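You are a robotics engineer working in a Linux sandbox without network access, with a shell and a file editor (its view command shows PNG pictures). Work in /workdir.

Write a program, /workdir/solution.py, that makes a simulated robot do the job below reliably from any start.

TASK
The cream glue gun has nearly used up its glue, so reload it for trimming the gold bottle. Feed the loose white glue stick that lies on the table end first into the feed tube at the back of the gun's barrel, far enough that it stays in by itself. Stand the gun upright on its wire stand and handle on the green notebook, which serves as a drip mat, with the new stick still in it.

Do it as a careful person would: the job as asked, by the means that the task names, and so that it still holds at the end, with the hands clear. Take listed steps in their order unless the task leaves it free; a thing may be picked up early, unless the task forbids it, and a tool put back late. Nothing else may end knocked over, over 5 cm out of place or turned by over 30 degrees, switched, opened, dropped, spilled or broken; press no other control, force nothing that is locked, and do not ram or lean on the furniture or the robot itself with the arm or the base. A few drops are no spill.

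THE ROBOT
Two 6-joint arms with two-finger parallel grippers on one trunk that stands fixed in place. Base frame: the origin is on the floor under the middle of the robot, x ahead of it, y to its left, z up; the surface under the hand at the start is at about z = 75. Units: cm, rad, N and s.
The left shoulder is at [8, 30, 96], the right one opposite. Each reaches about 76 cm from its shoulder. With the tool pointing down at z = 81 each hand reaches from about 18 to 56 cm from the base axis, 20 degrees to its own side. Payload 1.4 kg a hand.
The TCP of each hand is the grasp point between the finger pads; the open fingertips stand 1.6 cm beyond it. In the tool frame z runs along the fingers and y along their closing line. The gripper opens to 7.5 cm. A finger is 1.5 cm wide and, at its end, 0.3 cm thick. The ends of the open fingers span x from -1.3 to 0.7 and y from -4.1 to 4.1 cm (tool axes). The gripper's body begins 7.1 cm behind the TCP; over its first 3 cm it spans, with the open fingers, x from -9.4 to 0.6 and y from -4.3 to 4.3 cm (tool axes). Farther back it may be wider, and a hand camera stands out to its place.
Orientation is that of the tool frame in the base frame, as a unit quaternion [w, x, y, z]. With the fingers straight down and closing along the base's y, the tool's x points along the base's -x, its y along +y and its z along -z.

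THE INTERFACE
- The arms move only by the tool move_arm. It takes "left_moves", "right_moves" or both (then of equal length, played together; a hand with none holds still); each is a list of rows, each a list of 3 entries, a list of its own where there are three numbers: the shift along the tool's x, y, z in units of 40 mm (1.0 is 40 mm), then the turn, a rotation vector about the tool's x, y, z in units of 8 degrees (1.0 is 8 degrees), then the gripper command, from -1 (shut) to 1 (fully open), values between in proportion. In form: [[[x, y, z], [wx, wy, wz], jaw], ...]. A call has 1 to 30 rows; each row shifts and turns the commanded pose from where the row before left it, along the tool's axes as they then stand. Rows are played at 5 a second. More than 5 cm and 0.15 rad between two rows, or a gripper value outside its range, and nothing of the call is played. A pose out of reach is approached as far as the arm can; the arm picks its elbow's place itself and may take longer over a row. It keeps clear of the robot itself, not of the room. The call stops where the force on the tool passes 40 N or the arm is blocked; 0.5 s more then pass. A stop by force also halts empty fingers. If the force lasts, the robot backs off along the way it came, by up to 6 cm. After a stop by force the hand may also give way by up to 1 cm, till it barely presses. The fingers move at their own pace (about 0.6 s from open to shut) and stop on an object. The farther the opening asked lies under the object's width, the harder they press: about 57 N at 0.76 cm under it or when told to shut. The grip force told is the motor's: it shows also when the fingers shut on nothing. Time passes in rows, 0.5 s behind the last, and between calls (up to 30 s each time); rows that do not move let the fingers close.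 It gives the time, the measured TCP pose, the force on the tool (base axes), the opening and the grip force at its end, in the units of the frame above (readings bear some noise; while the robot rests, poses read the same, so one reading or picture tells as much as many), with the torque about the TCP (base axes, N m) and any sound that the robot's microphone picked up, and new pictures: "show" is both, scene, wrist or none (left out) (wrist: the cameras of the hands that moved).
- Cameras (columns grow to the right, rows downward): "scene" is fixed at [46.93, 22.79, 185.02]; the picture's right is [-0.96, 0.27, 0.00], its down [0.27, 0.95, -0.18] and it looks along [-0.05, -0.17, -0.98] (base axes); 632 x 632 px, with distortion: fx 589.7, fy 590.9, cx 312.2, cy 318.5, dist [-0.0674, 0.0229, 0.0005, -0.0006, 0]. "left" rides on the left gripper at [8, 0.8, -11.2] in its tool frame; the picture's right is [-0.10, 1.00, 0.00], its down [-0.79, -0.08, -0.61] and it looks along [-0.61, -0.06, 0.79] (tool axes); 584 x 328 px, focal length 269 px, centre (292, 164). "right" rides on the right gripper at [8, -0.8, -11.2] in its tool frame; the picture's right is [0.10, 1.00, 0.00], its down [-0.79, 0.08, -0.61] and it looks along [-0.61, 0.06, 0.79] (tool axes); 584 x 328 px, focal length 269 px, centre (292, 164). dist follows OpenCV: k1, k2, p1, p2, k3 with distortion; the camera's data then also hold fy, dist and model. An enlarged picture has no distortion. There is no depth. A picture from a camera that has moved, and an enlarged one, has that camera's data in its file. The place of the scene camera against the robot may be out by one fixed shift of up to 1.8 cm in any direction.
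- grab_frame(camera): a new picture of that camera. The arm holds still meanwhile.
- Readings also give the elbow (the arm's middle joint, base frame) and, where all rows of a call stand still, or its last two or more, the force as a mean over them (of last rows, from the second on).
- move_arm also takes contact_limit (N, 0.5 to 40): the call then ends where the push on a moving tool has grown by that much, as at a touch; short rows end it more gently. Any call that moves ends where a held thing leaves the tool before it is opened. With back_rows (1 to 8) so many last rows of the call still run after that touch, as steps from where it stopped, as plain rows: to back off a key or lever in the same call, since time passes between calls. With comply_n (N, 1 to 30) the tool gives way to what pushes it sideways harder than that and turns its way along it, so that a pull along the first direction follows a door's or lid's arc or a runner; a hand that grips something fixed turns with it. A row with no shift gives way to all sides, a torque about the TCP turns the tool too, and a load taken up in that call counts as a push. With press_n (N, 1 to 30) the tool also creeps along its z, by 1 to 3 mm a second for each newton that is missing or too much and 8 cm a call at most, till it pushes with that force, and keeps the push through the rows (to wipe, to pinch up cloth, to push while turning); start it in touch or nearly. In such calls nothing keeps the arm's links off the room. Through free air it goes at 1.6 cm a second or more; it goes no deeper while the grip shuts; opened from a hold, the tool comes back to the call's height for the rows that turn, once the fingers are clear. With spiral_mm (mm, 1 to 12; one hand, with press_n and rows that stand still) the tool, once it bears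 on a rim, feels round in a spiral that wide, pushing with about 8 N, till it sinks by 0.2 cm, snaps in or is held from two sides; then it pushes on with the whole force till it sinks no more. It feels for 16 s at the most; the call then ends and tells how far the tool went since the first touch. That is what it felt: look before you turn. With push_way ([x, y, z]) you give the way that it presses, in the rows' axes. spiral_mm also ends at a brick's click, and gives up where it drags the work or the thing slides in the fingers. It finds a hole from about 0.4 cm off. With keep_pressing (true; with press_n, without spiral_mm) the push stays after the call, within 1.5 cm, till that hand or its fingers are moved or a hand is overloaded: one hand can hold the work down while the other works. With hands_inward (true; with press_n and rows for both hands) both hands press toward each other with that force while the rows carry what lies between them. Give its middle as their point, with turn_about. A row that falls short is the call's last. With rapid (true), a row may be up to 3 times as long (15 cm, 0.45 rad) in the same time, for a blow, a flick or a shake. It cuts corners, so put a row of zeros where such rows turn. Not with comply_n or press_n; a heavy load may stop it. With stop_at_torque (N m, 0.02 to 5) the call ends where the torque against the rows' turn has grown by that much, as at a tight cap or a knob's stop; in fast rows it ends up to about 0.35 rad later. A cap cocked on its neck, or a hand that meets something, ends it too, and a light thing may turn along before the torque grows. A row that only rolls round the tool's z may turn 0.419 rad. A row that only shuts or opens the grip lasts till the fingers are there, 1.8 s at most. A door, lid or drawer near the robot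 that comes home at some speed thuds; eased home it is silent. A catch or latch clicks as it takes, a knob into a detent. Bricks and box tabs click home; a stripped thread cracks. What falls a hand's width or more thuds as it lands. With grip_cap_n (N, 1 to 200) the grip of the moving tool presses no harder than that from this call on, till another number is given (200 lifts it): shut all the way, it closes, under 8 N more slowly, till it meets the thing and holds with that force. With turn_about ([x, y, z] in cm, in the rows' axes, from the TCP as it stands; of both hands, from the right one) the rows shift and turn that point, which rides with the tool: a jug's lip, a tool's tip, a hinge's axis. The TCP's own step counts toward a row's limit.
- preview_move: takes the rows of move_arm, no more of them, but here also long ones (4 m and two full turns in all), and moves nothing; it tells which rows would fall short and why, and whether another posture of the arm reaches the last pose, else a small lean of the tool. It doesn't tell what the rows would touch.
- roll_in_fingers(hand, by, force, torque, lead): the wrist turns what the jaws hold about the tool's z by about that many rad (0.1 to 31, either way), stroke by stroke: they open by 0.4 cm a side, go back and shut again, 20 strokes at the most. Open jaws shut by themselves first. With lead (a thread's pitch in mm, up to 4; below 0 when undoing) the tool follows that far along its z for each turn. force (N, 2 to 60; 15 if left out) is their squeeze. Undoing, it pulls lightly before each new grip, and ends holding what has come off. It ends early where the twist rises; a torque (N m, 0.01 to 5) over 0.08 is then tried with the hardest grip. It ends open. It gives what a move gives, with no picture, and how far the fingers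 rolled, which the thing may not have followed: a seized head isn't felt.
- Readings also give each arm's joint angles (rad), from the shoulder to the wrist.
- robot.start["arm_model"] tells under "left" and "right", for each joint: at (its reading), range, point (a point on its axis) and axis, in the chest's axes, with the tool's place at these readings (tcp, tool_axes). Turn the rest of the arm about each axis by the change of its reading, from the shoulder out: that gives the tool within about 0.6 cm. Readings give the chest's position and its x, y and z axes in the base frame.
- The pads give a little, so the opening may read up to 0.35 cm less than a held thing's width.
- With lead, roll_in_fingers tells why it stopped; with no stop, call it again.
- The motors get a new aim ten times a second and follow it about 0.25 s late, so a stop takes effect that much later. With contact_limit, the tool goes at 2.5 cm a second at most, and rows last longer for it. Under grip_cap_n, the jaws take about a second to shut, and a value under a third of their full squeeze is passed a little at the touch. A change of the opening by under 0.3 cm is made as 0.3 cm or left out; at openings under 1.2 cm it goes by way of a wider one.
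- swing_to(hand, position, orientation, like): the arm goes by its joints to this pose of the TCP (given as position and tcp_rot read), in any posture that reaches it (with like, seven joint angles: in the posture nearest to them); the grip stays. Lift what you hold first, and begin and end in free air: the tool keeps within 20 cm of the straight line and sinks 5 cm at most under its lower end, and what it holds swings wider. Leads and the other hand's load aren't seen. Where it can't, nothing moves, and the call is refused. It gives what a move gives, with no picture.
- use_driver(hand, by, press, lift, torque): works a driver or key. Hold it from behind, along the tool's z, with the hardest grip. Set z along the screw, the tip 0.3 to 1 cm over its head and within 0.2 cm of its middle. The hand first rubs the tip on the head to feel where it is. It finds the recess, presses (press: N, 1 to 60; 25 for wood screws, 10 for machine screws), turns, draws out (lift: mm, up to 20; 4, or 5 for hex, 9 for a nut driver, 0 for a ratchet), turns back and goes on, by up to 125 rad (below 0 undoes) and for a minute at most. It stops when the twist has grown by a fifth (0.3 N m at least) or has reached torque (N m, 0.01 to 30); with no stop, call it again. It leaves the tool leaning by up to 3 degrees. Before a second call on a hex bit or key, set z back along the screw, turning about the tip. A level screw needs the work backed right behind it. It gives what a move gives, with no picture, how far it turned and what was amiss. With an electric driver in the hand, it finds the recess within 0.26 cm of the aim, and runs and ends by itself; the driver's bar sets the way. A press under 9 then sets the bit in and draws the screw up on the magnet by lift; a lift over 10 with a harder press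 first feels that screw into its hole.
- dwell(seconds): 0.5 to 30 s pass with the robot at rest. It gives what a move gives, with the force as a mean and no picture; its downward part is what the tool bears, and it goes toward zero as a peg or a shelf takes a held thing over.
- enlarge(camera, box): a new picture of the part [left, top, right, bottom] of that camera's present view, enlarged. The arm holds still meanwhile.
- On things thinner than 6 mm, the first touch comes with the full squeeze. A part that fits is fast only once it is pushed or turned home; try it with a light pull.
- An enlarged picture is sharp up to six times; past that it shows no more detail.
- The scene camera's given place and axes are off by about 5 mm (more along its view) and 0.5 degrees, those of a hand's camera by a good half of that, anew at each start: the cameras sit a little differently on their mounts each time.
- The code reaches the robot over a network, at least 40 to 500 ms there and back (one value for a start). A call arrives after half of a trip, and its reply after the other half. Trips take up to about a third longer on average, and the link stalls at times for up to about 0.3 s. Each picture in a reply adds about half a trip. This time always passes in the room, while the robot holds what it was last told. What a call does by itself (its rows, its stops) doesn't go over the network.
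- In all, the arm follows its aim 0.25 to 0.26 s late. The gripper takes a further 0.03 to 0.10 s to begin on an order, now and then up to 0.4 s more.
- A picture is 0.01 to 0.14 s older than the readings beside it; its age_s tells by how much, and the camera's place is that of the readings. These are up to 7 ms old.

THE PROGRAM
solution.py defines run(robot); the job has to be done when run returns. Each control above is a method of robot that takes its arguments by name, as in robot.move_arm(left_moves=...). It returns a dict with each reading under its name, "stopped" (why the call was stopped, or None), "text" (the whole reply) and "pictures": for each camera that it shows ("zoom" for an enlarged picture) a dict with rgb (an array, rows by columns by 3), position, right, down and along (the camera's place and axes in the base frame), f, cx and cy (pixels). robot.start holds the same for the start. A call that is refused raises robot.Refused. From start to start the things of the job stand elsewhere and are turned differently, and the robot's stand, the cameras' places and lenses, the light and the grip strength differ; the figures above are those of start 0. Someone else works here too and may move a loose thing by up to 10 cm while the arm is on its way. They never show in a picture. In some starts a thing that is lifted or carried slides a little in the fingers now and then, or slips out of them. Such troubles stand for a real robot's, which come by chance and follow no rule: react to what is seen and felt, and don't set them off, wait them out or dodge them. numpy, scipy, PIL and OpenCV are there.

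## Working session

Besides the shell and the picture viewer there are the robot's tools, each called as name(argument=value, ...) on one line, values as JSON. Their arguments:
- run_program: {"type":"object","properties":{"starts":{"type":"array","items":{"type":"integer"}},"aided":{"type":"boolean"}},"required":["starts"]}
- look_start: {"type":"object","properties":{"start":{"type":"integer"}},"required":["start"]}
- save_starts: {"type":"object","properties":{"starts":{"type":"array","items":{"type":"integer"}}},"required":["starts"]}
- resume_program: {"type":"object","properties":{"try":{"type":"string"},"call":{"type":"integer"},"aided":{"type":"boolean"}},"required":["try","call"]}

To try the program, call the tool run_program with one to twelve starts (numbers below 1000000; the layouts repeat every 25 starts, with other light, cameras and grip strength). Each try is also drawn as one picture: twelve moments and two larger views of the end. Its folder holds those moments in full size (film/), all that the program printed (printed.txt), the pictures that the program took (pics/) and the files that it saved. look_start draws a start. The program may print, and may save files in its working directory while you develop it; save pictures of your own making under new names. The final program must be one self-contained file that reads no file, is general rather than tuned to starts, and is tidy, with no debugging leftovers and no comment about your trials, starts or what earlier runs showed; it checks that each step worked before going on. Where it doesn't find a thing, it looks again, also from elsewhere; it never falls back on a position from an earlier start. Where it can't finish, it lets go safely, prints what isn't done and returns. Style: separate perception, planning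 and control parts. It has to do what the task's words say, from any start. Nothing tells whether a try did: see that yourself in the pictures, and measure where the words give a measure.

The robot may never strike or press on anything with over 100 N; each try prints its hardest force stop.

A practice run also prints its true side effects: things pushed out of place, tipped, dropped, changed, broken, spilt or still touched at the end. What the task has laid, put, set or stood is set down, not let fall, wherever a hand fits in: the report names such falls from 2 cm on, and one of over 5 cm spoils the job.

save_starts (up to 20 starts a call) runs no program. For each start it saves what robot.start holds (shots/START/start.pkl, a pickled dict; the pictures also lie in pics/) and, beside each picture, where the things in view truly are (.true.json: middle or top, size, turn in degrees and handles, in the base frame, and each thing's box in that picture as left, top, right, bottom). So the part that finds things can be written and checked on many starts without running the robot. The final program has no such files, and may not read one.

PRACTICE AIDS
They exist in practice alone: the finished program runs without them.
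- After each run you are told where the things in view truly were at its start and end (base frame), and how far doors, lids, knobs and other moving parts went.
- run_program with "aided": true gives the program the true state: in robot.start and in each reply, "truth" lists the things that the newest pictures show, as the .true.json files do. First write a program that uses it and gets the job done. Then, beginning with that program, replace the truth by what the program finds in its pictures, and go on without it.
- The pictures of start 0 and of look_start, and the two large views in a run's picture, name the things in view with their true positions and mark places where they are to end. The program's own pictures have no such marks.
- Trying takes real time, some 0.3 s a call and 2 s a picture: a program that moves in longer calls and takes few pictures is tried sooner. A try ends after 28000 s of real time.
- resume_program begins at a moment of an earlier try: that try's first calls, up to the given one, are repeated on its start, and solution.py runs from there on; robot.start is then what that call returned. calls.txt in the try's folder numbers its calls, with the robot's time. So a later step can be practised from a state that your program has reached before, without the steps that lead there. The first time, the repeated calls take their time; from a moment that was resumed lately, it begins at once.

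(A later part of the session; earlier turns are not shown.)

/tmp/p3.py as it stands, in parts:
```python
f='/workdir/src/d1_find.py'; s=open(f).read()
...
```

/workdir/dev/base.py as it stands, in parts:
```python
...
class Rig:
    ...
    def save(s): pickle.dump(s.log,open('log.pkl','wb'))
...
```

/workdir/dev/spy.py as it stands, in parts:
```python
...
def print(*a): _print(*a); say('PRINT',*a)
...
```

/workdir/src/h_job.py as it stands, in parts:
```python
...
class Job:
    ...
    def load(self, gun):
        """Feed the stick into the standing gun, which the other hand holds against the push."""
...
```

View /workdir/pics/m.png

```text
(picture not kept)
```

```bash
cd /workdir; export OMP_NUM_THREADS=1; cat > dev/topview.py <<'E'
import sys,glob,json,numpy as np,cv2
from PIL import Image
def top(f,x0=35,x1=95,y0=-45,y1=35,k=6):
    d=json.load(open(f[:-4]+'.json')); im=np.array(Image.open(f).convert('RGB'))
    X,Y=np.meshgrid(np.arange(x1,x0,-1/k),np.arange(y1,y0,-1/k),indexing='ij')
    P=np.stack([X,Y,np.full_like(X,75.)],-1)-d['position']
    z=P@np.array(d['along']); u=P@np.array(d['right'])/z; v=P@np.array(d['down'])/z
    k1,k2,p1,p2,k3=d.get('dist',[0]*5); r=u*u+v*v; g=1+k1*r+k2*r*r+k3*r**3
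    U=(u*g+2*p1*u*v+p2*(r+2*u*u))*d['f']+d['cx']; V=(v*g+p1*(r+2*v*v)+2*p2*u*v)*d.get('fy',d['f'])+d['cy']
    return cv2.remap(im,U.astype('f4'),V.astype('f4'),cv2.INTER_CUBIC)
def grid(im,k):
    im=im.copy()
    im[::5*k,::2]=(0,120,255); im[::2,::5*k]=(0,120,255); return im
if __name__=='__main__':
    run,mode=sys.argv[1:3]; tiles=[]
    for s in sys.argv[3:]:
        fs=sorted(glob.glob(f'/workdir/runs/{run}_start{s}/pics/*_scene.png'))
        if mode=='big':
            k=13; a,b=[top(f,45,90,-40,10,k) for f in(fs[0],fs[-1])]
            t=np.hstack([grid(a,k),grid(b,k),grid(((a.astype(int)+b)//2).astype('u1'),k)])
        else:
            k=6; a,b=[top(f,35,95,-45,45,k) for f in(fs[0],fs[-1])]; t=((a.astype(int)+b)//2).astype('u1'); cv2.line(t,(10,50),(10+5*k,50),(255,255,0),2)
        t=np.ascontiguousarray(t); cv2.putText(t,s,(5,25),0,.8,(255,255,0),2); tiles.append(t); print(s,fs[-1][-14:],len(open(f'/workdir/runs/{run}_start{s}/calls.txt').readlines()))
    if mode=='big': out=np.vstack(tiles)
    else:
        while len(tiles)%3: tiles.append(tiles[0]*0)
        out=np.vstack([np.hstack(tiles[i:i+3]) for i in range(0,len(tiles),3)])
    Image.fromarray(out).save(f'/workdir/pics/{mode}.png')
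E
python3 dev/topview.py 037 big 408; python3 dev/topview.py 037 all 400 401 402 403 404 405 406 407 408 409 410 411
```

```text
408 /277_scene.png 248
400 /241_scene.png 213
401 /129_scene.png 113
402 /132_scene.png 114
403 /128_scene.png 112
404 /140_scene.png 121
405 /129_scene.png 108
406 /132_scene.png 115
407 /132_scene.png 113
408 /277_scene.png 248
409 /131_scene.png 114
410 /134_scene.png 115
411 /137_scene.png 119
```

View /workdir/pics/big.png

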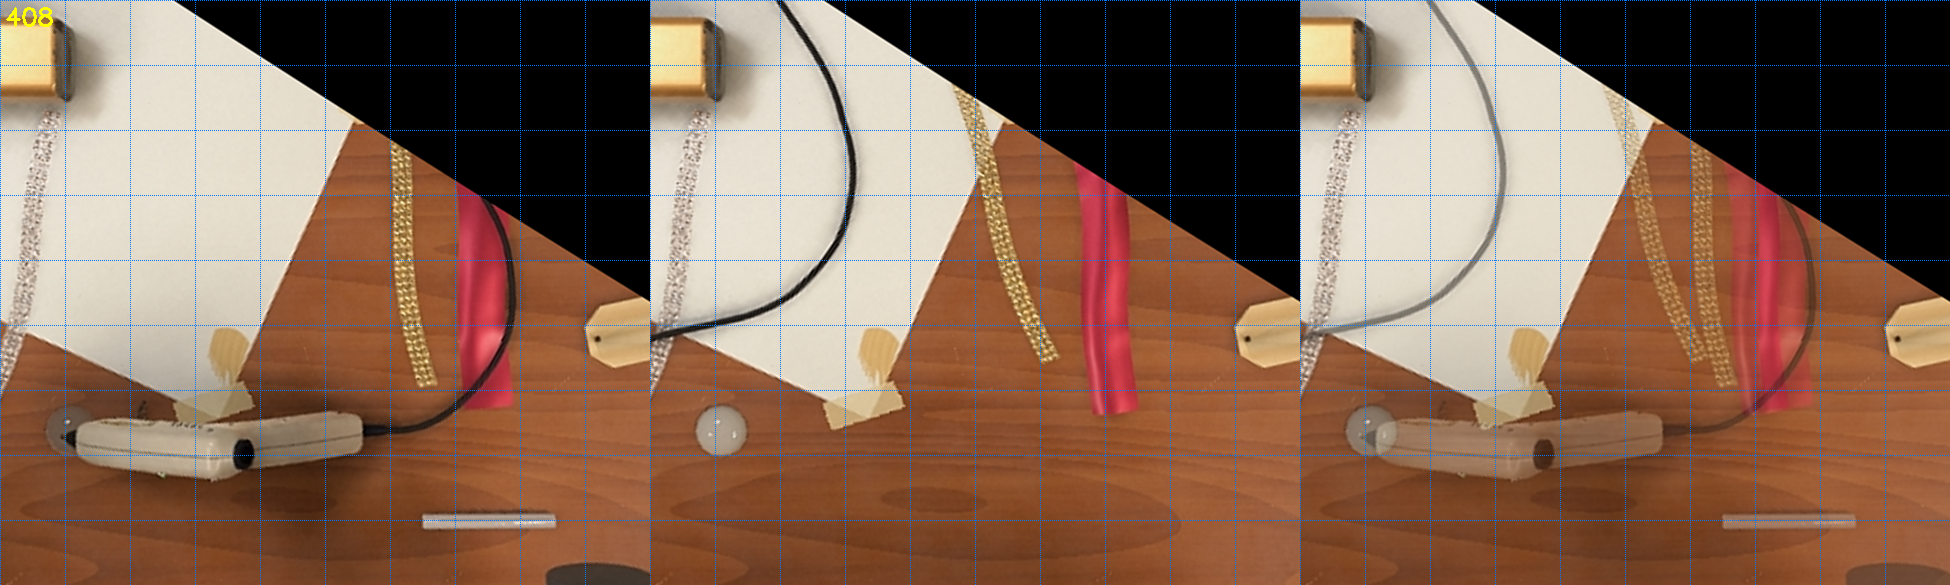

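View /workdir/pics/all.png

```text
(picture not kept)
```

run_program(starts=[412,413,414,415,416,417,418,419,420,421,422,423])

```text
start 412: the program ran to its end; ended at 129 s after 116 calls; force stops 0; side effects: none; picture: runs/038_start412/film.png
truly, at the start (base frame, cm): glue stick middle [50.0, -27.0, 75.5], turned 0.0 degrees; glue gun feed tube top [57.0, -6.2, 84.9], turned 0.0 degrees; glue gun middle [57.0, -7.3, 81.4], turned -90.0 degrees; notebook middle [49.0, 37.8, 75.6], turned -89.0 degrees; glue gun trigger middle [57.0, -8.4, 79.4], slid to -0.0 (shut 0.0, open 1.4); wooden gift tag middle [64.5, -39.0, 75.1], turned -78.0 degrees; red satin ribbon middle [70.0, -26.6, 75.2], its own corners [[58.4, -25.2, 75.0], [58.7, -28.9, 75.0], [81.4, -27.5, 75.7], [81.4, -24.2, 75.1]], 100% lying open; box lid middle [67.5, -51.0, 80.2], turned -84.0 degrees; gold rhinestone strip middle [71.4, -20.9, 75.1], its own corners [[60.1, -21.8, 75.1], [60.3, -23.2, 75.1], [82.9, -20.7, 75.1], [82.7, -19.2, 75.1]], 100% lying open; wire stand middle [57.0, -0.8, 76.0], turned to -0.0 degrees (shut 0.0, open 62.0); gift box middle [67.5, -51.0, 77.6], turned -84.0 degrees; gold rosette middle [77.5, -31.0, 75.4], turned -80.0 degrees; silver rhinestone strip middle [70.2, 8.0, 75.1], its own corners [[59.6, 11.7, 75.1], [59.2, 10.2, 75.1], [81.1, 5.1, 75.1], [81.5, 6.6, 75.1]], 100% lying open; silver rosette middle [80.0, -35.5, 75.4], turned -60.0 degrees; glue stick cup middle [66.5, -63.5, 78.0], turned -90.0 degrees
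truly, at the end (base frame, cm): glue stick middle [53.1, 35.4, 88.8], turned 115.0 degrees; glue gun feed tube top [49.2, 37.5, 86.2], turned 62.0 degrees; glue gun middle [50.2, 37.0, 82.7], turned -28.0 degrees; notebook middle [49.0, 37.8, 75.6], turned -89.0 degrees; wire stand middle [44.5, 40.0, 77.3], turned to 0.0 degrees (shut 0.0, open 62.0); heat switch middle [51.3, 34.5, 83.3], slid to 0.0 (shut 0.0, open 0.6); glue gun trigger middle [51.2, 36.4, 80.7], slid to -0.0 (shut 0.0, open 1.4); box lid middle [67.5, -51.0, 80.2], turned -84.0 degrees; wooden gift tag middle [64.5, -39.0, 75.1], turned -78.0 degrees
truly, parts that move: glue gun trigger slides from 0 (shut) to 14 (open) mm: -0 at the start, -0 to -0 on the way, -0 at the end; wire stand turns from 0 (shut) to 62 (open) degrees: -0 at the start, -0 to 0.3 on the way, 0 at the end; heat switch slides from 0 (shut) to 6 (open) mm: -0 at the start, -0 to -0 on the way, 0 at the end; dial turns from 0 (shut) to 355 (open) degrees: 0 at the start, 0 to 0 on the way, 0 at the end
Done: the stick is 3.9 cm deep in the gun, which stands on the notebook.

start 413: the program ran to its end; ended at 159 s after 142 calls; force stops 0; side effects: none; picture: runs/038_start413/film.png
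truly, at the start (base frame, cm): glue stick middle [50.0, -22.0, 75.5], turned 0.0 degrees; glue gun feed tube top [57.0, -1.2, 84.9], turned 0.0 degrees; glue gun middle [57.0, -2.3, 81.4], turned -90.0 degrees; notebook middle [44.7, 28.7, 75.6], turned 160.0 degrees; wooden gift tag middle [64.5, -34.0, 75.1], turned -78.0 degrees; heat switch middle [55.3, -4.5, 82.0], slid to 0.0 (shut 0.0, open 0.6); glue gun trigger middle [57.0, -3.4, 79.4], slid to -0.0 (shut 0.0, open 1.4); box lid middle [67.5, -46.0, 80.2], turned -84.0 degrees; wire stand middle [57.0, 4.2, 76.0], turned to -0.0 degrees (shut 0.0, open 62.0); red satin ribbon middle [70.0, -21.6, 75.2], its own corners [[58.4, -20.2, 75.0], [58.7, -23.9, 75.0], [81.4, -22.5, 75.7], [81.4, -19.2, 75.1]], 100% lying open; gift box middle [67.5, -46.0, 77.6], turned -84.0 degrees; gold rhinestone strip middle [71.4, -15.9, 75.1], its own corners [[60.1, -16.8, 75.1], [60.3, -18.2, 75.1], [82.9, -15.7, 75.1], [82.7, -14.2, 75.1]], 100% lying open; silver rhinestone strip middle [70.2, 13.0, 75.1], its own corners [[59.6, 16.7, 75.1], [59.2, 15.2, 75.1], [81.1, 10.1, 75.1], [81.5, 11.6, 75.1]], 100% lying open; gold rosette middle [77.5, -26.0, 75.4], turned -80.0 degrees; glue stick cup middle [66.5, -58.5, 78.0], turned -90.0 degrees; silver rosette middle [80.0, -30.5, 75.4], turned -60.0 degrees
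truly, at the end (base frame, cm): glue stick middle [47.6, 31.5, 88.8], turned -168.0 degrees; glue gun feed tube top [44.4, 28.5, 86.2], turned 132.0 degrees; glue gun middle [45.1, 29.2, 82.7], turned 42.0 degrees; notebook middle [44.7, 28.7, 75.6], turned 160.0 degrees; heat switch middle [47.9, 29.5, 83.3], slid to 0.0 (shut 0.0, open 0.6); glue gun trigger middle [46.0, 30.0, 80.7], slid to -0.0 (shut 0.0, open 1.4); wire stand middle [40.4, 24.9, 77.3], turned to -0.0 degrees (shut 0.0, open 62.0); box lid middle [67.5, -46.0, 80.2], turned -84.0 degrees
truly, parts that move: heat switch slides from 0 (shut) to 6 (open) mm: 0 at the start, 0 to 0 on the way, 0 at the end; glue gun trigger slides from 0 (shut) to 14 (open) mm: -0 at the start, -0 to -0 on the way, -0 at the end; wire stand turns from 0 (shut) to 62 (open) degrees: -0 at the start, -0 to 0.5 on the way, -0 at the end
Trouble: the glue gun has slipped out of the fingers.
Done: the stick is 3.8 cm deep in the gun, which stands on the notebook.

start 414: the program ran to its end; ended at 133 s after 120 calls; force stops 0; side effects: none; picture: runs/038_start414/film.png
truly, at the start (base frame, cm): glue stick middle [55.0, -27.0, 75.5], turned 0.0 degrees; glue gun feed tube top [62.0, -6.2, 84.9], turned 0.0 degrees; glue gun middle [62.0, -7.3, 81.4], turned -90.0 degrees; notebook middle [71.3, 35.8, 75.7], turned -82.0 degrees; glue gun trigger middle [62.0, -8.4, 79.4], slid to -0.0 (shut 0.0, open 1.4); wooden gift tag middle [69.5, -39.0, 75.1], turned -78.0 degrees; red satin ribbon middle [75.0, -26.6, 75.2], its own corners [[63.4, -25.2, 75.0], [63.7, -28.9, 75.0], [86.4, -27.5, 75.7], [86.4, -24.2, 75.1]], 100% lying open; wire stand middle [62.0, -0.8, 76.0], turned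 to -0.0 degrees (shut 0.0, open 62.0); box lid middle [72.5, -51.0, 80.2], turned -84.0 degrees; gold rhinestone strip middle [76.4, -20.9, 75.1], its own corners [[65.1, -21.8, 75.1], [65.3, -23.2, 75.1], [87.9, -20.7, 75.1], [87.7, -19.2, 75.1]], 100% lying open; gift box middle [72.5, -51.0, 77.6], turned -84.0 degrees; silver rhinestone strip middle [75.2, 8.0, 75.1], its own corners [[64.6, 11.7, 75.1], [64.2, 10.2, 75.1], [86.1, 5.1, 75.1], [86.5, 6.6, 75.1]], 100% lying open; gold rosette middle [82.5, -31.0, 75.4], turned -80.0 degrees
truly, at the end (base frame, cm): glue stick middle [75.6, 34.4, 88.8], turned 116.0 degrees; glue gun feed tube top [71.5, 35.9, 86.2], turned 70.0 degrees; glue gun middle [72.5, 35.5, 82.7], turned -20.0 degrees; notebook middle [71.3, 35.8, 75.7], turned -82.0 degrees; wire stand middle [66.4, 37.7, 77.3], turned to -0.0 degrees (shut 0.0, open 62.0)
truly, parts that move: glue gun trigger slides from 0 (shut) to 14 (open) mm: -0 at the start, -0 to -0 on the way, -0 at the end; wire stand turns from 0 (shut) to 62 (open) degrees: -0 at the start, -0 to 0.6 on the way, -0 at the end; heat switch slides from 0 (shut) to 6 (open) mm: 0 at the start, 0 to 0 on the way, 0 at the end; dial turns from 0 (shut) to 355 (open) degrees: 0 at the start, 0 to 0 on the way, 0 at the end
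Done: the stick is 3.9 cm deep in the gun, which stands on the notebook.

start 415: the program ran to its end; ended at 181 s after 157 calls; force stops 0; side effects: none; picture: runs/038_start415/film.png
truly, at the start (base frame, cm): glue stick middle [55.0, -22.0, 75.5], turned 0.0 degrees; glue gun feed tube top [62.0, -1.2, 84.9], turned 0.0 degrees; glue gun middle [62.0, -2.3, 81.4], turned -90.0 degrees; notebook middle [53.3, 41.6, 75.6], turned 94.0 degrees; wooden gift tag middle [69.5, -34.0, 75.1], turned -78.0 degrees; heat switch middle [60.3, -4.5, 82.0], slid to 0.0 (shut 0.0, open 0.6); glue gun trigger middle [62.0, -3.4, 79.4], slid to -0.0 (shut 0.0, open 1.4); wire stand middle [62.0, 4.2, 76.0], turned to -0.0 degrees (shut 0.0, open 62.0); box lid middle [72.5, -46.0, 80.2], turned -84.0 degrees; gift box middle [72.5, -46.0, 77.6], turned -84.0 degrees; red satin ribbon middle [75.0, -21.6, 75.2], its own corners [[63.4, -20.2, 75.0], [63.7, -23.9, 75.0], [86.4, -22.5, 75.7], [86.4, -19.2, 75.1]], 100% lying open; gold rhinestone strip middle [76.4, -15.9, 75.1], its own corners [[65.1, -16.8, 75.1], [65.3, -18.2, 75.1], [87.9, -15.7, 75.1], [87.7, -14.2, 75.1]], 100% lying open; silver rhinestone strip middle [75.2, 13.0, 75.1], its own corners [[64.6, 16.7, 75.1], [64.2, 15.2, 75.1], [86.1, 10.1, 75.1], [86.5, 11.6, 75.1]], 100% lying open; glue stick cup middle [71.5, -58.5, 78.0], turned -90.0 degrees
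truly, at the end (base frame, cm): glue stick middle [57.5, 40.2, 88.8], turned -166.0 degrees; glue gun feed tube top [53.5, 42.2, 86.2], turned 65.0 degrees; glue gun middle [54.5, 41.7, 82.7], turned -25.0 degrees; notebook middle [53.3, 41.6, 75.6], turned 94.0 degrees; wire stand middle [48.6, 44.4, 77.3], turned to -0.0 degrees (shut 0.0, open 62.0); heat switch middle [55.8, 39.3, 83.3], slid to 0.0 (shut 0.0, open 0.6); glue gun trigger middle [55.5, 41.2, 80.7], slid to -0.0 (shut 0.0, open 1.4)
truly, parts that move: heat switch slides from 0 (shut) to 6 (open) mm: 0 at the start, 0 to 0 on the way, 0 at the end; glue gun trigger slides from 0 (shut) to 14 (open) mm: -0 at the start, -0 to -0 on the way, -0 at the end; wire stand turns from 0 (shut) to 62 (open) degrees: -0 at the start, -0 to 0.4 on the way, -0 at the end; dial turns from 0 (shut) to 355 (open) degrees: 0 at the start, 0 to 0 on the way, 0 at the end
Trouble: something holds the right hand back.
Done: the stick is 3.8 cm deep in the gun, which stands on the notebook.

start 416: the program ran to its end; ended at 140 s after 120 calls; force stops 0; side effects: none; picture: runs/038_start416/film.png
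truly, at the start (base frame, cm): glue stick middle [50.0, -22.0, 75.5], turned 0.0 degrees; glue gun feed tube top [57.0, -1.2, 84.9], turned 0.0 degrees; glue gun middle [57.0, -2.3, 81.4], turned -90.0 degrees; notebook middle [51.1, 33.8, 75.6], turned -165.0 degrees; wooden gift tag middle [64.5, -34.0, 75.1], turned -78.0 degrees; heat switch middle [55.3, -4.5, 82.0], slid to 0.0 (shut 0.0, open 0.6); glue gun trigger middle [57.0, -3.4, 79.4], slid to -0.0 (shut 0.0, open 1.4); box lid middle [67.5, -46.0, 80.2], turned -84.0 degrees; wire stand middle [57.0, 4.2, 76.0], turned to -0.0 degrees (shut 0.0, open 62.0); red satin ribbon middle [70.0, -21.6, 75.2], its own corners [[58.4, -20.2, 75.0], [58.7, -23.9, 75.0], [81.4, -22.5, 75.7], [81.4, -19.2, 75.1]], 100% lying open; gift box middle [67.5, -46.0, 77.6], turned -84.0 degrees; gold rhinestone strip middle [71.4, -15.9, 75.1], its own corners [[60.1, -16.8, 75.1], [60.3, -18.2, 75.1], [82.9, -15.7, 75.1], [82.7, -14.2, 75.1]], 100% lying open; silver rhinestone strip middle [70.2, 13.0, 75.1], its own corners [[59.6, 16.7, 75.1], [59.2, 15.2, 75.1], [81.1, 10.1, 75.1], [81.5, 11.6, 75.1]], 100% lying open; gold rosette middle [77.5, -26.0, 75.4], turned -80.0 degrees; glue stick cup middle [66.5, -58.5, 78.0], turned -90.0 degrees; silver rosette middle [80.0, -30.5, 75.4], turned -60.0 degrees
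truly, at the end (base frame, cm): glue stick middle [53.9, 30.6, 88.9], turned 107.0 degrees; glue gun feed tube top [50.8, 33.9, 86.2], turned 43.0 degrees; glue gun middle [51.6, 33.1, 82.7], turned -47.0 degrees; notebook middle [51.1, 33.8, 75.6], turned -165.0 degrees; wire stand middle [47.1, 37.8, 77.3], turned to -0.0 degrees (shut 0.0, open 62.0); heat switch middle [51.9, 30.4, 83.3], slid to 0.0 (shut 0.0, open 0.6); glue gun trigger middle [52.4, 32.3, 80.7], slid to -0.0 (shut 0.0, open 1.4); box lid middle [67.5, -46.0, 80.2], turned -84.0 degrees; wooden gift tag middle [64.5, -34.0, 75.1], turned -78.0 degrees; gift box middle [67.5, -46.0, 77.6], turned -84.0 degrees
truly, parts that move: heat switch slides from 0 (shut) to 6 (open) mm: 0 at the start, 0 to 0 on the way, 0 at the end; glue gun trigger slides from 0 (shut) to 14 (open) mm: -0 at the start, -0 to -0 on the way, -0 at the end; wire stand turns from 0 (shut) to 62 (open) degrees: -0 at the start, -0 to 0.5 on the way, -0 at the end; dial turns from 0 (shut) to 355 (open) degrees: 0 at the start, 0 to 0 on the way, 0 at the end
Done: the stick is 3.6 cm deep in the gun, which stands on the notebook.

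start 417: the program ran to its end; ended at 128 s after 110 calls; force stops 0; side effects: none; picture: runs/038_start417/film.png
truly, at the start (base frame, cm): glue stick middle [50.0, -22.0, 75.5], turned 0.0 degrees; glue gun feed tube top [57.0, -1.2, 84.9], turned 0.0 degrees; glue gun middle [57.0, -2.3, 81.4], turned -90.0 degrees; notebook middle [47.3, 42.3, 75.6], turned 167.0 degrees; wooden gift tag middle [64.5, -34.0, 75.1], turned -78.0 degrees; heat switch middle [55.3, -4.5, 82.0], slid to 0.0 (shut 0.0, open 0.6); box lid middle [67.5, -46.0, 80.2], turned -84.0 degrees; glue gun trigger middle [57.0, -3.4, 79.4], slid to -0.0 (shut 0.0, open 1.4); wire stand middle [57.0, 4.2, 76.0], turned to -0.0 degrees (shut 0.0, open 62.0); gift box middle [67.5, -46.0, 77.6], turned -84.0 degrees; red satin ribbon middle [70.0, -21.6, 75.2], its own corners [[58.4, -20.2, 75.0], [58.7, -23.9, 75.0], [81.4, -22.5, 75.7], [81.4, -19.2, 75.1]], 100% lying open; gold rhinestone strip middle [71.4, -15.9, 75.1], its own corners [[60.1, -16.8, 75.1], [60.3, -18.2, 75.1], [82.9, -15.7, 75.1], [82.7, -14.2, 75.1]], 100% lying open; silver rhinestone strip middle [70.2, 13.0, 75.1], its own corners [[59.6, 16.7, 75.1], [59.2, 15.2, 75.1], [81.1, 10.1, 75.1], [81.5, 11.6, 75.1]], 100% lying open; gold rosette middle [77.5, -26.0, 75.4], turned -80.0 degrees; glue stick cup middle [66.5, -58.5, 78.0], turned -90.0 degrees; silver rosette middle [80.0, -30.5, 75.4], turned -60.0 degrees
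truly, at the end (base frame, cm): glue stick middle [49.8, 45.5, 88.8], turned -153.0 degrees; glue gun feed tube top [47.1, 42.3, 86.2], turned 139.0 degrees; glue gun middle [47.8, 43.1, 82.7], turned 49.0 degrees; notebook middle [47.3, 42.3, 75.6], turned 167.0 degrees; heat switch middle [50.5, 43.7, 83.3], slid to 0.0 (shut 0.0, open 0.6); glue gun trigger middle [48.5, 44.0, 80.7], slid to -0.0 (shut 0.0, open 1.4); wire stand middle [43.5, 38.3, 77.3], turned to -0.0 degrees (shut 0.0, open 62.0); box lid middle [67.5, -46.0, 80.2], turned -84.0 degrees; wooden gift tag middle [64.5, -34.0, 75.1], turned -78.0 degrees; gift box middle [67.5, -46.0, 77.6], turned -84.0 degrees
truly, parts that move: heat switch slides from 0 (shut) to 6 (open) mm: 0 at the start, 0 to 0 on the way, 0 at the end; glue gun trigger slides from 0 (shut) to 14 (open) mm: -0 at the start, -0 to -0 on the way, -0 at the end; wire stand turns from 0 (shut) to 62 (open) degrees: -0 at the start, -0 to 0.8 on the way, -0 at the end; dial turns from 0 (shut) to 355 (open) degrees: 0 at the start, 0 to 0 on the way, 0 at the end
Done: the stick is 4.0 cm deep in the gun, which stands on the notebook.

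start 418: the program ran to its end; ended at 138 s after 119 calls; force stops 0; side effects: none; picture: runs/038_start418/film.png
truly, at the start (base frame, cm): glue stick middle [55.0, -27.0, 75.5], turned 0.0 degrees; glue gun feed tube top [62.0, -6.2, 84.9], turned 0.0 degrees; glue gun middle [62.0, -7.3, 81.4], turned -90.0 degrees; notebook middle [61.4, 37.6, 75.6], turned 56.0 degrees; heat switch middle [60.3, -9.5, 82.0], slid to 0.0 (shut 0.0, open 0.6); glue gun trigger middle [62.0, -8.4, 79.4], slid to -0.0 (shut 0.0, open 1.4); wooden gift tag middle [69.5, -39.0, 75.1], turned -78.0 degrees; red satin ribbon middle [75.0, -26.6, 75.2], its own corners [[63.4, -25.2, 75.0], [63.7, -28.9, 75.0], [86.4, -27.5, 75.7], [86.4, -24.2, 75.1]], 100% lying open; wire stand middle [62.0, -0.8, 76.0], turned to -0.0 degrees (shut 0.0, open 62.0); box lid middle [72.5, -51.0, 80.2], turned -84.0 degrees; gold rhinestone strip middle [76.4, -20.9, 75.1], its own corners [[65.1, -21.8, 75.1], [65.3, -23.2, 75.1], [87.9, -20.7, 75.1], [87.7, -19.2, 75.1]], 100% lying open; gift box middle [72.5, -51.0, 77.6], turned -84.0 degrees; silver rhinestone strip middle [75.2, 8.0, 75.1], its own corners [[64.6, 11.7, 75.1], [64.2, 10.2, 75.1], [86.1, 5.1, 75.1], [86.5, 6.6, 75.1]], 100% lying open; gold rosette middle [82.5, -31.0, 75.4], turned -80.0 degrees
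truly, at the end (base frame, cm): glue stick middle [66.4, 37.7, 88.8], turned 143.0 degrees; glue gun feed tube top [61.9, 38.0, 86.2], turned 84.0 degrees; glue gun middle [63.0, 37.9, 82.7], turned -6.0 degrees; notebook middle [61.4, 37.6, 75.6], turned 56.0 degrees; wire stand middle [56.6, 38.6, 77.3], turned to -0.0 degrees (shut 0.0, open 62.0); heat switch middle [65.1, 36.0, 83.3], slid to 0.0 (shut 0.0, open 0.6); glue gun trigger middle [64.2, 37.8, 80.7], slid to -0.0 (shut 0.0, open 1.4)
truly, parts that move: heat switch slides from 0 (shut) to 6 (open) mm: 0 at the start, 0 to 0 on the way, 0 at the end; glue gun trigger slides from 0 (shut) to 14 (open) mm: -0 at the start, -0 to -0 on the way, -0 at the end; wire stand turns from 0 (shut) to 62 (open) degrees: -0 at the start, -0 to 1 on the way, -0 at the end; dial turns from 0 (shut) to 355 (open) degrees: 0 at the start, 0 to 0 on the way, 0 at the end
Done: the stick is 3.8 cm deep in the gun, which stands on the notebook.

start 419: the program ran to its end; ended at 443 s after 316 calls; force stops 0; side effects: none; picture: runs/038_start419/film.png
truly, at the start (base frame, cm): glue stick middle [50.0, -22.0, 75.5], turned 0.0 degrees; glue gun feed tube top [57.0, -1.2, 84.9], turned 0.0 degrees; glue gun middle [57.0, -2.3, 81.4], turned -90.0 degrees; notebook middle [52.0, 38.5, 75.6], turned 94.0 degrees; wooden gift tag middle [64.5, -34.0, 75.1], turned -78.0 degrees; heat switch middle [55.3, -4.5, 82.0], slid to 0.0 (shut 0.0, open 0.6); box lid middle [67.5, -46.0, 80.2], turned -84.0 degrees; glue gun trigger middle [57.0, -3.4, 79.4], slid to -0.0 (shut 0.0, open 1.4); wire stand middle [57.0, 4.2, 76.0], turned to -0.0 degrees (shut 0.0, open 62.0); gift box middle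 [67.5, -46.0, 77.6], turned -84.0 degrees; red satin ribbon middle [70.0, -21.6, 75.2], its own corners [[58.4, -20.2, 75.0], [58.7, -23.9, 75.0], [81.4, -22.5, 75.7], [81.4, -19.2, 75.1]], 100% lying open; gold rhinestone strip middle [71.4, -15.9, 75.1], its own corners [[60.1, -16.8, 75.1], [60.3, -18.2, 75.1], [82.9, -15.7, 75.1], [82.7, -14.2, 75.1]], 100% lying open; silver rhinestone strip middle [70.2, 13.0, 75.1], its own corners [[59.6, 16.7, 75.1], [59.2, 15.2, 75.1], [81.1, 10.1, 75.1], [81.5, 11.6, 75.1]], 100% lying open; gold rosette middle [77.5, -26.0, 75.4], turned -80.0 degrees; glue stick cup middle [66.5, -58.5, 78.0], turned -90.0 degrees; silver rosette middle [80.0, -30.5, 75.4], turned -60.0 degrees
truly, at the end (base frame, cm): glue stick middle [56.0, 37.5, 88.8], turned -145.0 degrees; glue gun feed tube top [52.2, 39.1, 86.2], turned 65.0 degrees; glue gun middle [53.1, 38.7, 82.7], turned -25.0 degrees; notebook middle [52.0, 38.5, 75.6], turned 94.0 degrees; wire stand middle [47.3, 41.4, 77.3], turned to -0.0 degrees (shut 0.0, open 62.0); heat switch middle [54.5, 36.3, 83.3], slid to 0.0 (shut 0.0, open 0.6); box lid middle [67.5, -46.0, 80.2], turned -84.0 degrees
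truly, parts that move: heat switch slides from 0 (shut) to 6 (open) mm: 0 at the start, 0 to 0 on the way, 0 at the end; glue gun trigger slides from 0 (shut) to 14 (open) mm: -0 at the start, -0 to -0 on the way, -0 at the end; wire stand turns from 0 (shut) to 62 (open) degrees: -0 at the start, -0 to 0.1 on the way, -0 at the end; red socket switch turns from -11 (shut) to 11 (open) degrees: 11 at the start, 11 to 11 on the way, 11 at the end; dial turns from 0 (shut) to 355 (open) degrees: 0 at the start, 0 to 0 on the way, 0 at the end
Trouble: the glue stick is nowhere to be seen.
Trouble: the glue stick is nowhere to be seen.
Done: the stick is 4.1 cm deep in the gun, which stands on the notebook.

start 420: the program ran to its end; ended at 140 s after 119 calls; force stops 0; side effects: none; picture: runs/038_start420/film.png
truly, at the start (base frame, cm): glue stick middle [50.0, -27.0, 75.5], turned 0.0 degrees; glue gun feed tube top [57.0, -6.2, 84.9], turned 0.0 degrees; glue gun middle [57.0, -7.3, 81.4], turned -90.0 degrees; notebook middle [55.7, 28.8, 75.6], turned -39.0 degrees; glue gun trigger middle [57.0, -8.4, 79.4], slid to -0.0 (shut 0.0, open 1.4); wooden gift tag middle [64.5, -39.0, 75.1], turned -78.0 degrees; red satin ribbon middle [70.0, -26.6, 75.2], its own corners [[58.4, -25.2, 75.0], [58.7, -28.9, 75.0], [81.4, -27.5, 75.7], [81.4, -24.2, 75.1]], 100% lying open; gold rhinestone strip middle [71.4, -20.9, 75.1], its own corners [[60.1, -21.8, 75.1], [60.3, -23.2, 75.1], [82.9, -20.7, 75.1], [82.7, -19.2, 75.1]], 100% lying open; box lid middle [67.5, -51.0, 80.2], turned -84.0 degrees; wire stand middle [57.0, -0.8, 76.0], turned to -0.0 degrees (shut 0.0, open 62.0); gift box middle [67.5, -51.0, 77.6], turned -84.0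 degrees; silver rhinestone strip middle [70.2, 8.0, 75.1], its own corners [[59.6, 11.7, 75.1], [59.2, 10.2, 75.1], [81.1, 5.1, 75.1], [81.5, 6.6, 75.1]], 100% lying open; gold rosette middle [77.5, -31.0, 75.4], turned -80.0 degrees; silver rosette middle [80.0, -35.5, 75.4], turned -60.0 degrees; glue stick cup middle [66.5, -63.5, 78.0], turned -90.0 degrees
truly, at the end (base frame, cm): glue stick middle [60.3, 30.0, 88.9], turned -168.0 degrees; glue gun feed tube top [56.2, 28.2, 86.2], turned 114.0 degrees; glue gun middle [57.2, 28.7, 82.7], turned 24.0 degrees; notebook middle [55.7, 28.8, 75.6], turned -39.0 degrees; wire stand middle [51.3, 26.0, 77.3], turned to 0.2 degrees (shut 0.0, open 62.0); glue gun trigger middle [58.3, 29.1, 80.7], slid to -0.0 (shut 0.0, open 1.4); heat switch middle [59.9, 28.0, 83.3], slid to 0.0 (shut 0.0, open 0.6); box lid middle [67.5, -51.0, 80.2], turned -84.0 degrees; wooden gift tag middle [64.5, -39.0, 75.1], turned -78.0 degrees
truly, parts that move: glue gun trigger slides from 0 (shut) to 14 (open) mm: -0 at the start, -0 to -0 on the way, -0 at the end; wire stand turns from 0 (shut) to 62 (open) degrees: -0 at the start, -0 to 0.3 on the way, 0.2 at the end; heat switch slides from 0 (shut) to 6 (open) mm: 0 at the start, 0 to 0 on the way, 0 at the end; dial turns from 0 (shut) to 355 (open) degrees: 0 at the start, 0 to 0 on the way, 0 at the end
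Done: the stick is 4.0 cm deep in the gun, which stands on the notebook.

start 421: the program ran to its end; ended at 148 s after 137 calls; force stops 0; side effects: none; picture: runs/038_start421/film.png
truly, at the start (base frame, cm): glue stick middle [50.0, -27.0, 75.5], turned 0.0 degrees; glue gun feed tube top [57.0, -6.2, 84.9], turned 0.0 degrees; glue gun middle [57.0, -7.3, 81.4], turned -90.0 degrees; notebook middle [59.6, 31.3, 75.6], turned 67.0 degrees; heat switch middle [55.3, -9.5, 82.0], slid to 0.0 (shut 0.0, open 0.6); glue gun trigger middle [57.0, -8.4, 79.4], slid to -0.0 (shut 0.0, open 1.4); wooden gift tag middle [64.5, -39.0, 75.1], turned -78.0 degrees; red satin ribbon middle [70.0, -26.6, 75.2], its own corners [[58.4, -25.2, 75.0], [58.7, -28.9, 75.0], [81.4, -27.5, 75.7], [81.4, -24.2, 75.1]], 100% lying open; gold rhinestone strip middle [71.4, -20.9, 75.1], its own corners [[60.1, -21.8, 75.1], [60.3, -23.2, 75.1], [82.9, -20.7, 75.1], [82.7, -19.2, 75.1]], 100% lying open; box lid middle [67.5, -51.0, 80.2], turned -84.0 degrees; wire stand middle [57.0, -0.8, 76.0], turned to -0.0 degrees (shut 0.0, open 62.0); gift box middle [67.5, -51.0, 77.6], turned -84.0 degrees; silver rhinestone strip middle [70.2, 8.0, 75.1], its own corners [[59.6, 11.7, 75.1], [59.2, 10.2, 75.1], [81.1, 5.1, 75.1], [81.5, 6.6, 75.1]], 100% lying open; gold rosette middle [77.5, -31.0, 75.4], turned -80.0 degrees; silver rosette middle [80.0, -35.5, 75.4], turned -60.0 degrees; glue stick cup middle [66.5, -63.5, 78.0], turned -90.0 degrees
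truly, at the end (base frame, cm): glue stick middle [62.6, 28.6, 88.8], turned 100.0 degrees; glue gun feed tube top [59.9, 32.1, 86.2], turned 39.0 degrees; glue gun middle [60.6, 31.2, 82.7], turned -51.0 degrees; notebook middle [59.6, 31.3, 75.6], turned 67.0 degrees; wire stand middle [56.5, 36.2, 77.3], turned to -0.0 degrees (shut 0.0, open 62.0); heat switch middle [60.7, 28.4, 83.3], slid to 0.0 (shut 0.0, open 0.6); glue gun trigger middle [61.3, 30.3, 80.7], slid to -0.0 (shut 0.0, open 1.4); box lid middle [67.5, -51.0, 80.2], turned -84.0 degrees; wooden gift tag middle [64.5, -39.0, 75.1], turned -78.0 degrees
truly, parts that move: heat switch slides from 0 (shut) to 6 (open) mm: 0 at the start, 0 to 0 on the way, 0 at the end; glue gun trigger slides from 0 (shut) to 14 (open) mm: -0 at the start, -0 to -0 on the way, -0 at the end; wire stand turns from 0 (shut) to 62 (open) degrees: -0 at the start, -0 to 0.4 on the way, -0 at the end; dial turns from 0 (shut) to 355 (open) degrees: 0 at the start, 0 to 0 on the way, 0 at the end
Trouble: the glue gun has slipped out of the fingers.
Done: the stick is 3.9 cm deep in the gun, which stands on the notebook.

start 422: the program ran to its end; ended at 181 s after 118 calls; force stops 0; side effects: none; picture: runs/038_start422/film.png
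truly, at the start (base frame, cm): glue stick middle [50.0, -27.0, 75.5], turned 0.0 degrees; glue gun feed tube top [57.0, -6.2, 84.9], turned 0.0 degrees; glue gun middle [57.0, -7.3, 81.4], turned -90.0 degrees; notebook middle [46.6, 24.9, 75.6], turned 123.0 degrees; glue gun trigger middle [57.0, -8.4, 79.4], slid to -0.0 (shut 0.0, open 1.4); wooden gift tag middle [64.5, -39.0, 75.1], turned -78.0 degrees; red satin ribbon middle [70.0, -26.6, 75.2], its own corners [[58.4, -25.2, 75.0], [58.7, -28.9, 75.0], [81.4, -27.5, 75.7], [81.4, -24.2, 75.1]], 100% lying open; gold rhinestone strip middle [71.4, -20.9, 75.1], its own corners [[60.1, -21.8, 75.1], [60.3, -23.2, 75.1], [82.9, -20.7, 75.1], [82.7, -19.2, 75.1]], 100% lying open; box lid middle [67.5, -51.0, 80.2], turned -84.0 degrees; wire stand middle [57.0, -0.8, 76.0], turned to -0.0 degrees (shut 0.0, open 62.0); gift box middle [67.5, -51.0, 77.6], turned -84.0 degrees; silver rhinestone strip middle [70.2, 8.0, 75.1], its own corners [[59.6, 11.7, 75.1], [59.2, 10.2, 75.1], [81.1, 5.1, 75.1], [81.5, 6.6, 75.1]], 100% lying open; gold rosette middle [77.5, -31.0, 75.4], turned -80.0 degrees; silver rosette middle [80.0, -35.5, 75.4], turned -60.0 degrees; glue stick cup middle [66.5, -63.5, 78.0], turned -90.0 degrees
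truly, at the end (base frame, cm): glue stick middle [51.0, 25.5, 88.8], turned -90.0 degrees; glue gun feed tube top [46.7, 25.2, 86.2], turned 96.0 degrees; glue gun middle [47.8, 25.3, 82.7], turned 6.0 degrees; notebook middle [46.6, 24.9, 75.6], turned 123.0 degrees; heat switch middle [50.1, 23.8, 83.3], slid to 0.0 (shut 0.0, open 0.6); wire stand middle [41.4, 24.6, 77.3], turned to -0.0 degrees (shut 0.0, open 62.0); glue gun trigger middle [48.9, 25.4, 80.7], slid to -0.0 (shut 0.0, open 1.4); box lid middle [67.5, -51.0, 80.2], turned -84.0 degrees; wooden gift tag middle [64.5, -39.0, 75.1], turned -78.0 degrees
truly, parts that move: glue gun trigger slides from 0 (shut) to 14 (open) mm: -0 at the start, -0 to -0 on the way, -0 at the end; wire stand turns from 0 (shut) to 62 (open) degrees: -0 at the start, -0 to 0.8 on the way, -0 at the end; heat switch slides from 0 (shut) to 6 (open) mm: 0 at the start, 0 to 0 on the way, 0 at the end
Done: the stick is 4.5 cm deep in the gun, which stands on the notebook.

start 423: the program ran to its end; ended at 113 s after 112 calls; force stops 0; side effects: none; picture: runs/038_start423/film.png
truly, at the start (base frame, cm): glue stick middle [50.0, -22.0, 75.5], turned 0.0 degrees; glue gun feed tube top [57.0, -1.2, 84.9], turned 0.0 degrees; glue gun middle [57.0, -2.3, 81.4], turned -90.0 degrees; notebook middle [46.4, 28.5, 75.6], turned 112.0 degrees; wooden gift tag middle [64.5, -34.0, 75.1], turned -78.0 degrees; heat switch middle [55.3, -4.5, 82.0], slid to 0.0 (shut 0.0, open 0.6); glue gun trigger middle [57.0, -3.4, 79.4], slid to -0.0 (shut 0.0, open 1.4); box lid middle [67.5, -46.0, 80.2], turned -84.0 degrees; wire stand middle [57.0, 4.2, 76.0], turned to -0.0 degrees (shut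 0.0, open 62.0); red satin ribbon middle [70.0, -21.6, 75.2], its own corners [[58.4, -20.2, 75.0], [58.7, -23.9, 75.0], [81.4, -22.5, 75.7], [81.4, -19.2, 75.1]], 100% lying open; gift box middle [67.5, -46.0, 77.6], turned -84.0 degrees; gold rhinestone strip middle [71.4, -15.9, 75.1], its own corners [[60.1, -16.8, 75.1], [60.3, -18.2, 75.1], [82.9, -15.7, 75.1], [82.7, -14.2, 75.1]], 100% lying open; silver rhinestone strip middle [70.2, 13.0, 75.1], its own corners [[59.6, 16.7, 75.1], [59.2, 15.2, 75.1], [81.1, 10.1, 75.1], [81.5, 11.6, 75.1]], 100% lying open; gold rosette middle [77.5, -26.0, 75.4], turned -80.0 degrees; glue stick cup middle [66.5, -58.5, 78.0], turned -90.0 degrees; silver rosette middle [80.0, -30.5, 75.4], turned -60.0 degrees
truly, at the end (base frame, cm): glue stick middle [50.9, 28.2, 88.8], turned 128.0 degrees; glue gun feed tube top [46.5, 28.6, 86.2], turned 84.0 degrees; glue gun middle [47.6, 28.5, 82.7], turned -6.0 degrees; notebook middle [46.4, 28.5, 75.6], turned 112.0 degrees; wire stand middle [41.2, 29.2, 77.3], turned to -0.0 degrees (shut 0.0, open 62.0); heat switch middle [49.7, 26.6, 83.3], slid to 0.0 (shut 0.0, open 0.6); glue gun trigger middle [48.8, 28.4, 80.7], slid to -0.0 (shut 0.0, open 1.4); box lid middle [67.5, -46.0, 80.2], turned -84.0 degrees; wooden gift tag middle [64.5, -34.0, 75.1], turned -78.0 degrees
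truly, parts that move: heat switch slides from 0 (shut) to 6 (open) mm: 0 at the start, 0 to 0 on the way, 0 at the end; glue gun trigger slides from 0 (shut) to 14 (open) mm: -0 at the start, -0 to -0 on the way, -0 at the end; wire stand turns from 0 (shut) to 62 (open) degrees: -0 at the start, -0 to 0.4 on the way, -0 at the end
Done: the stick is 3.8 cm deep in the gun, which stands on the notebook.
```

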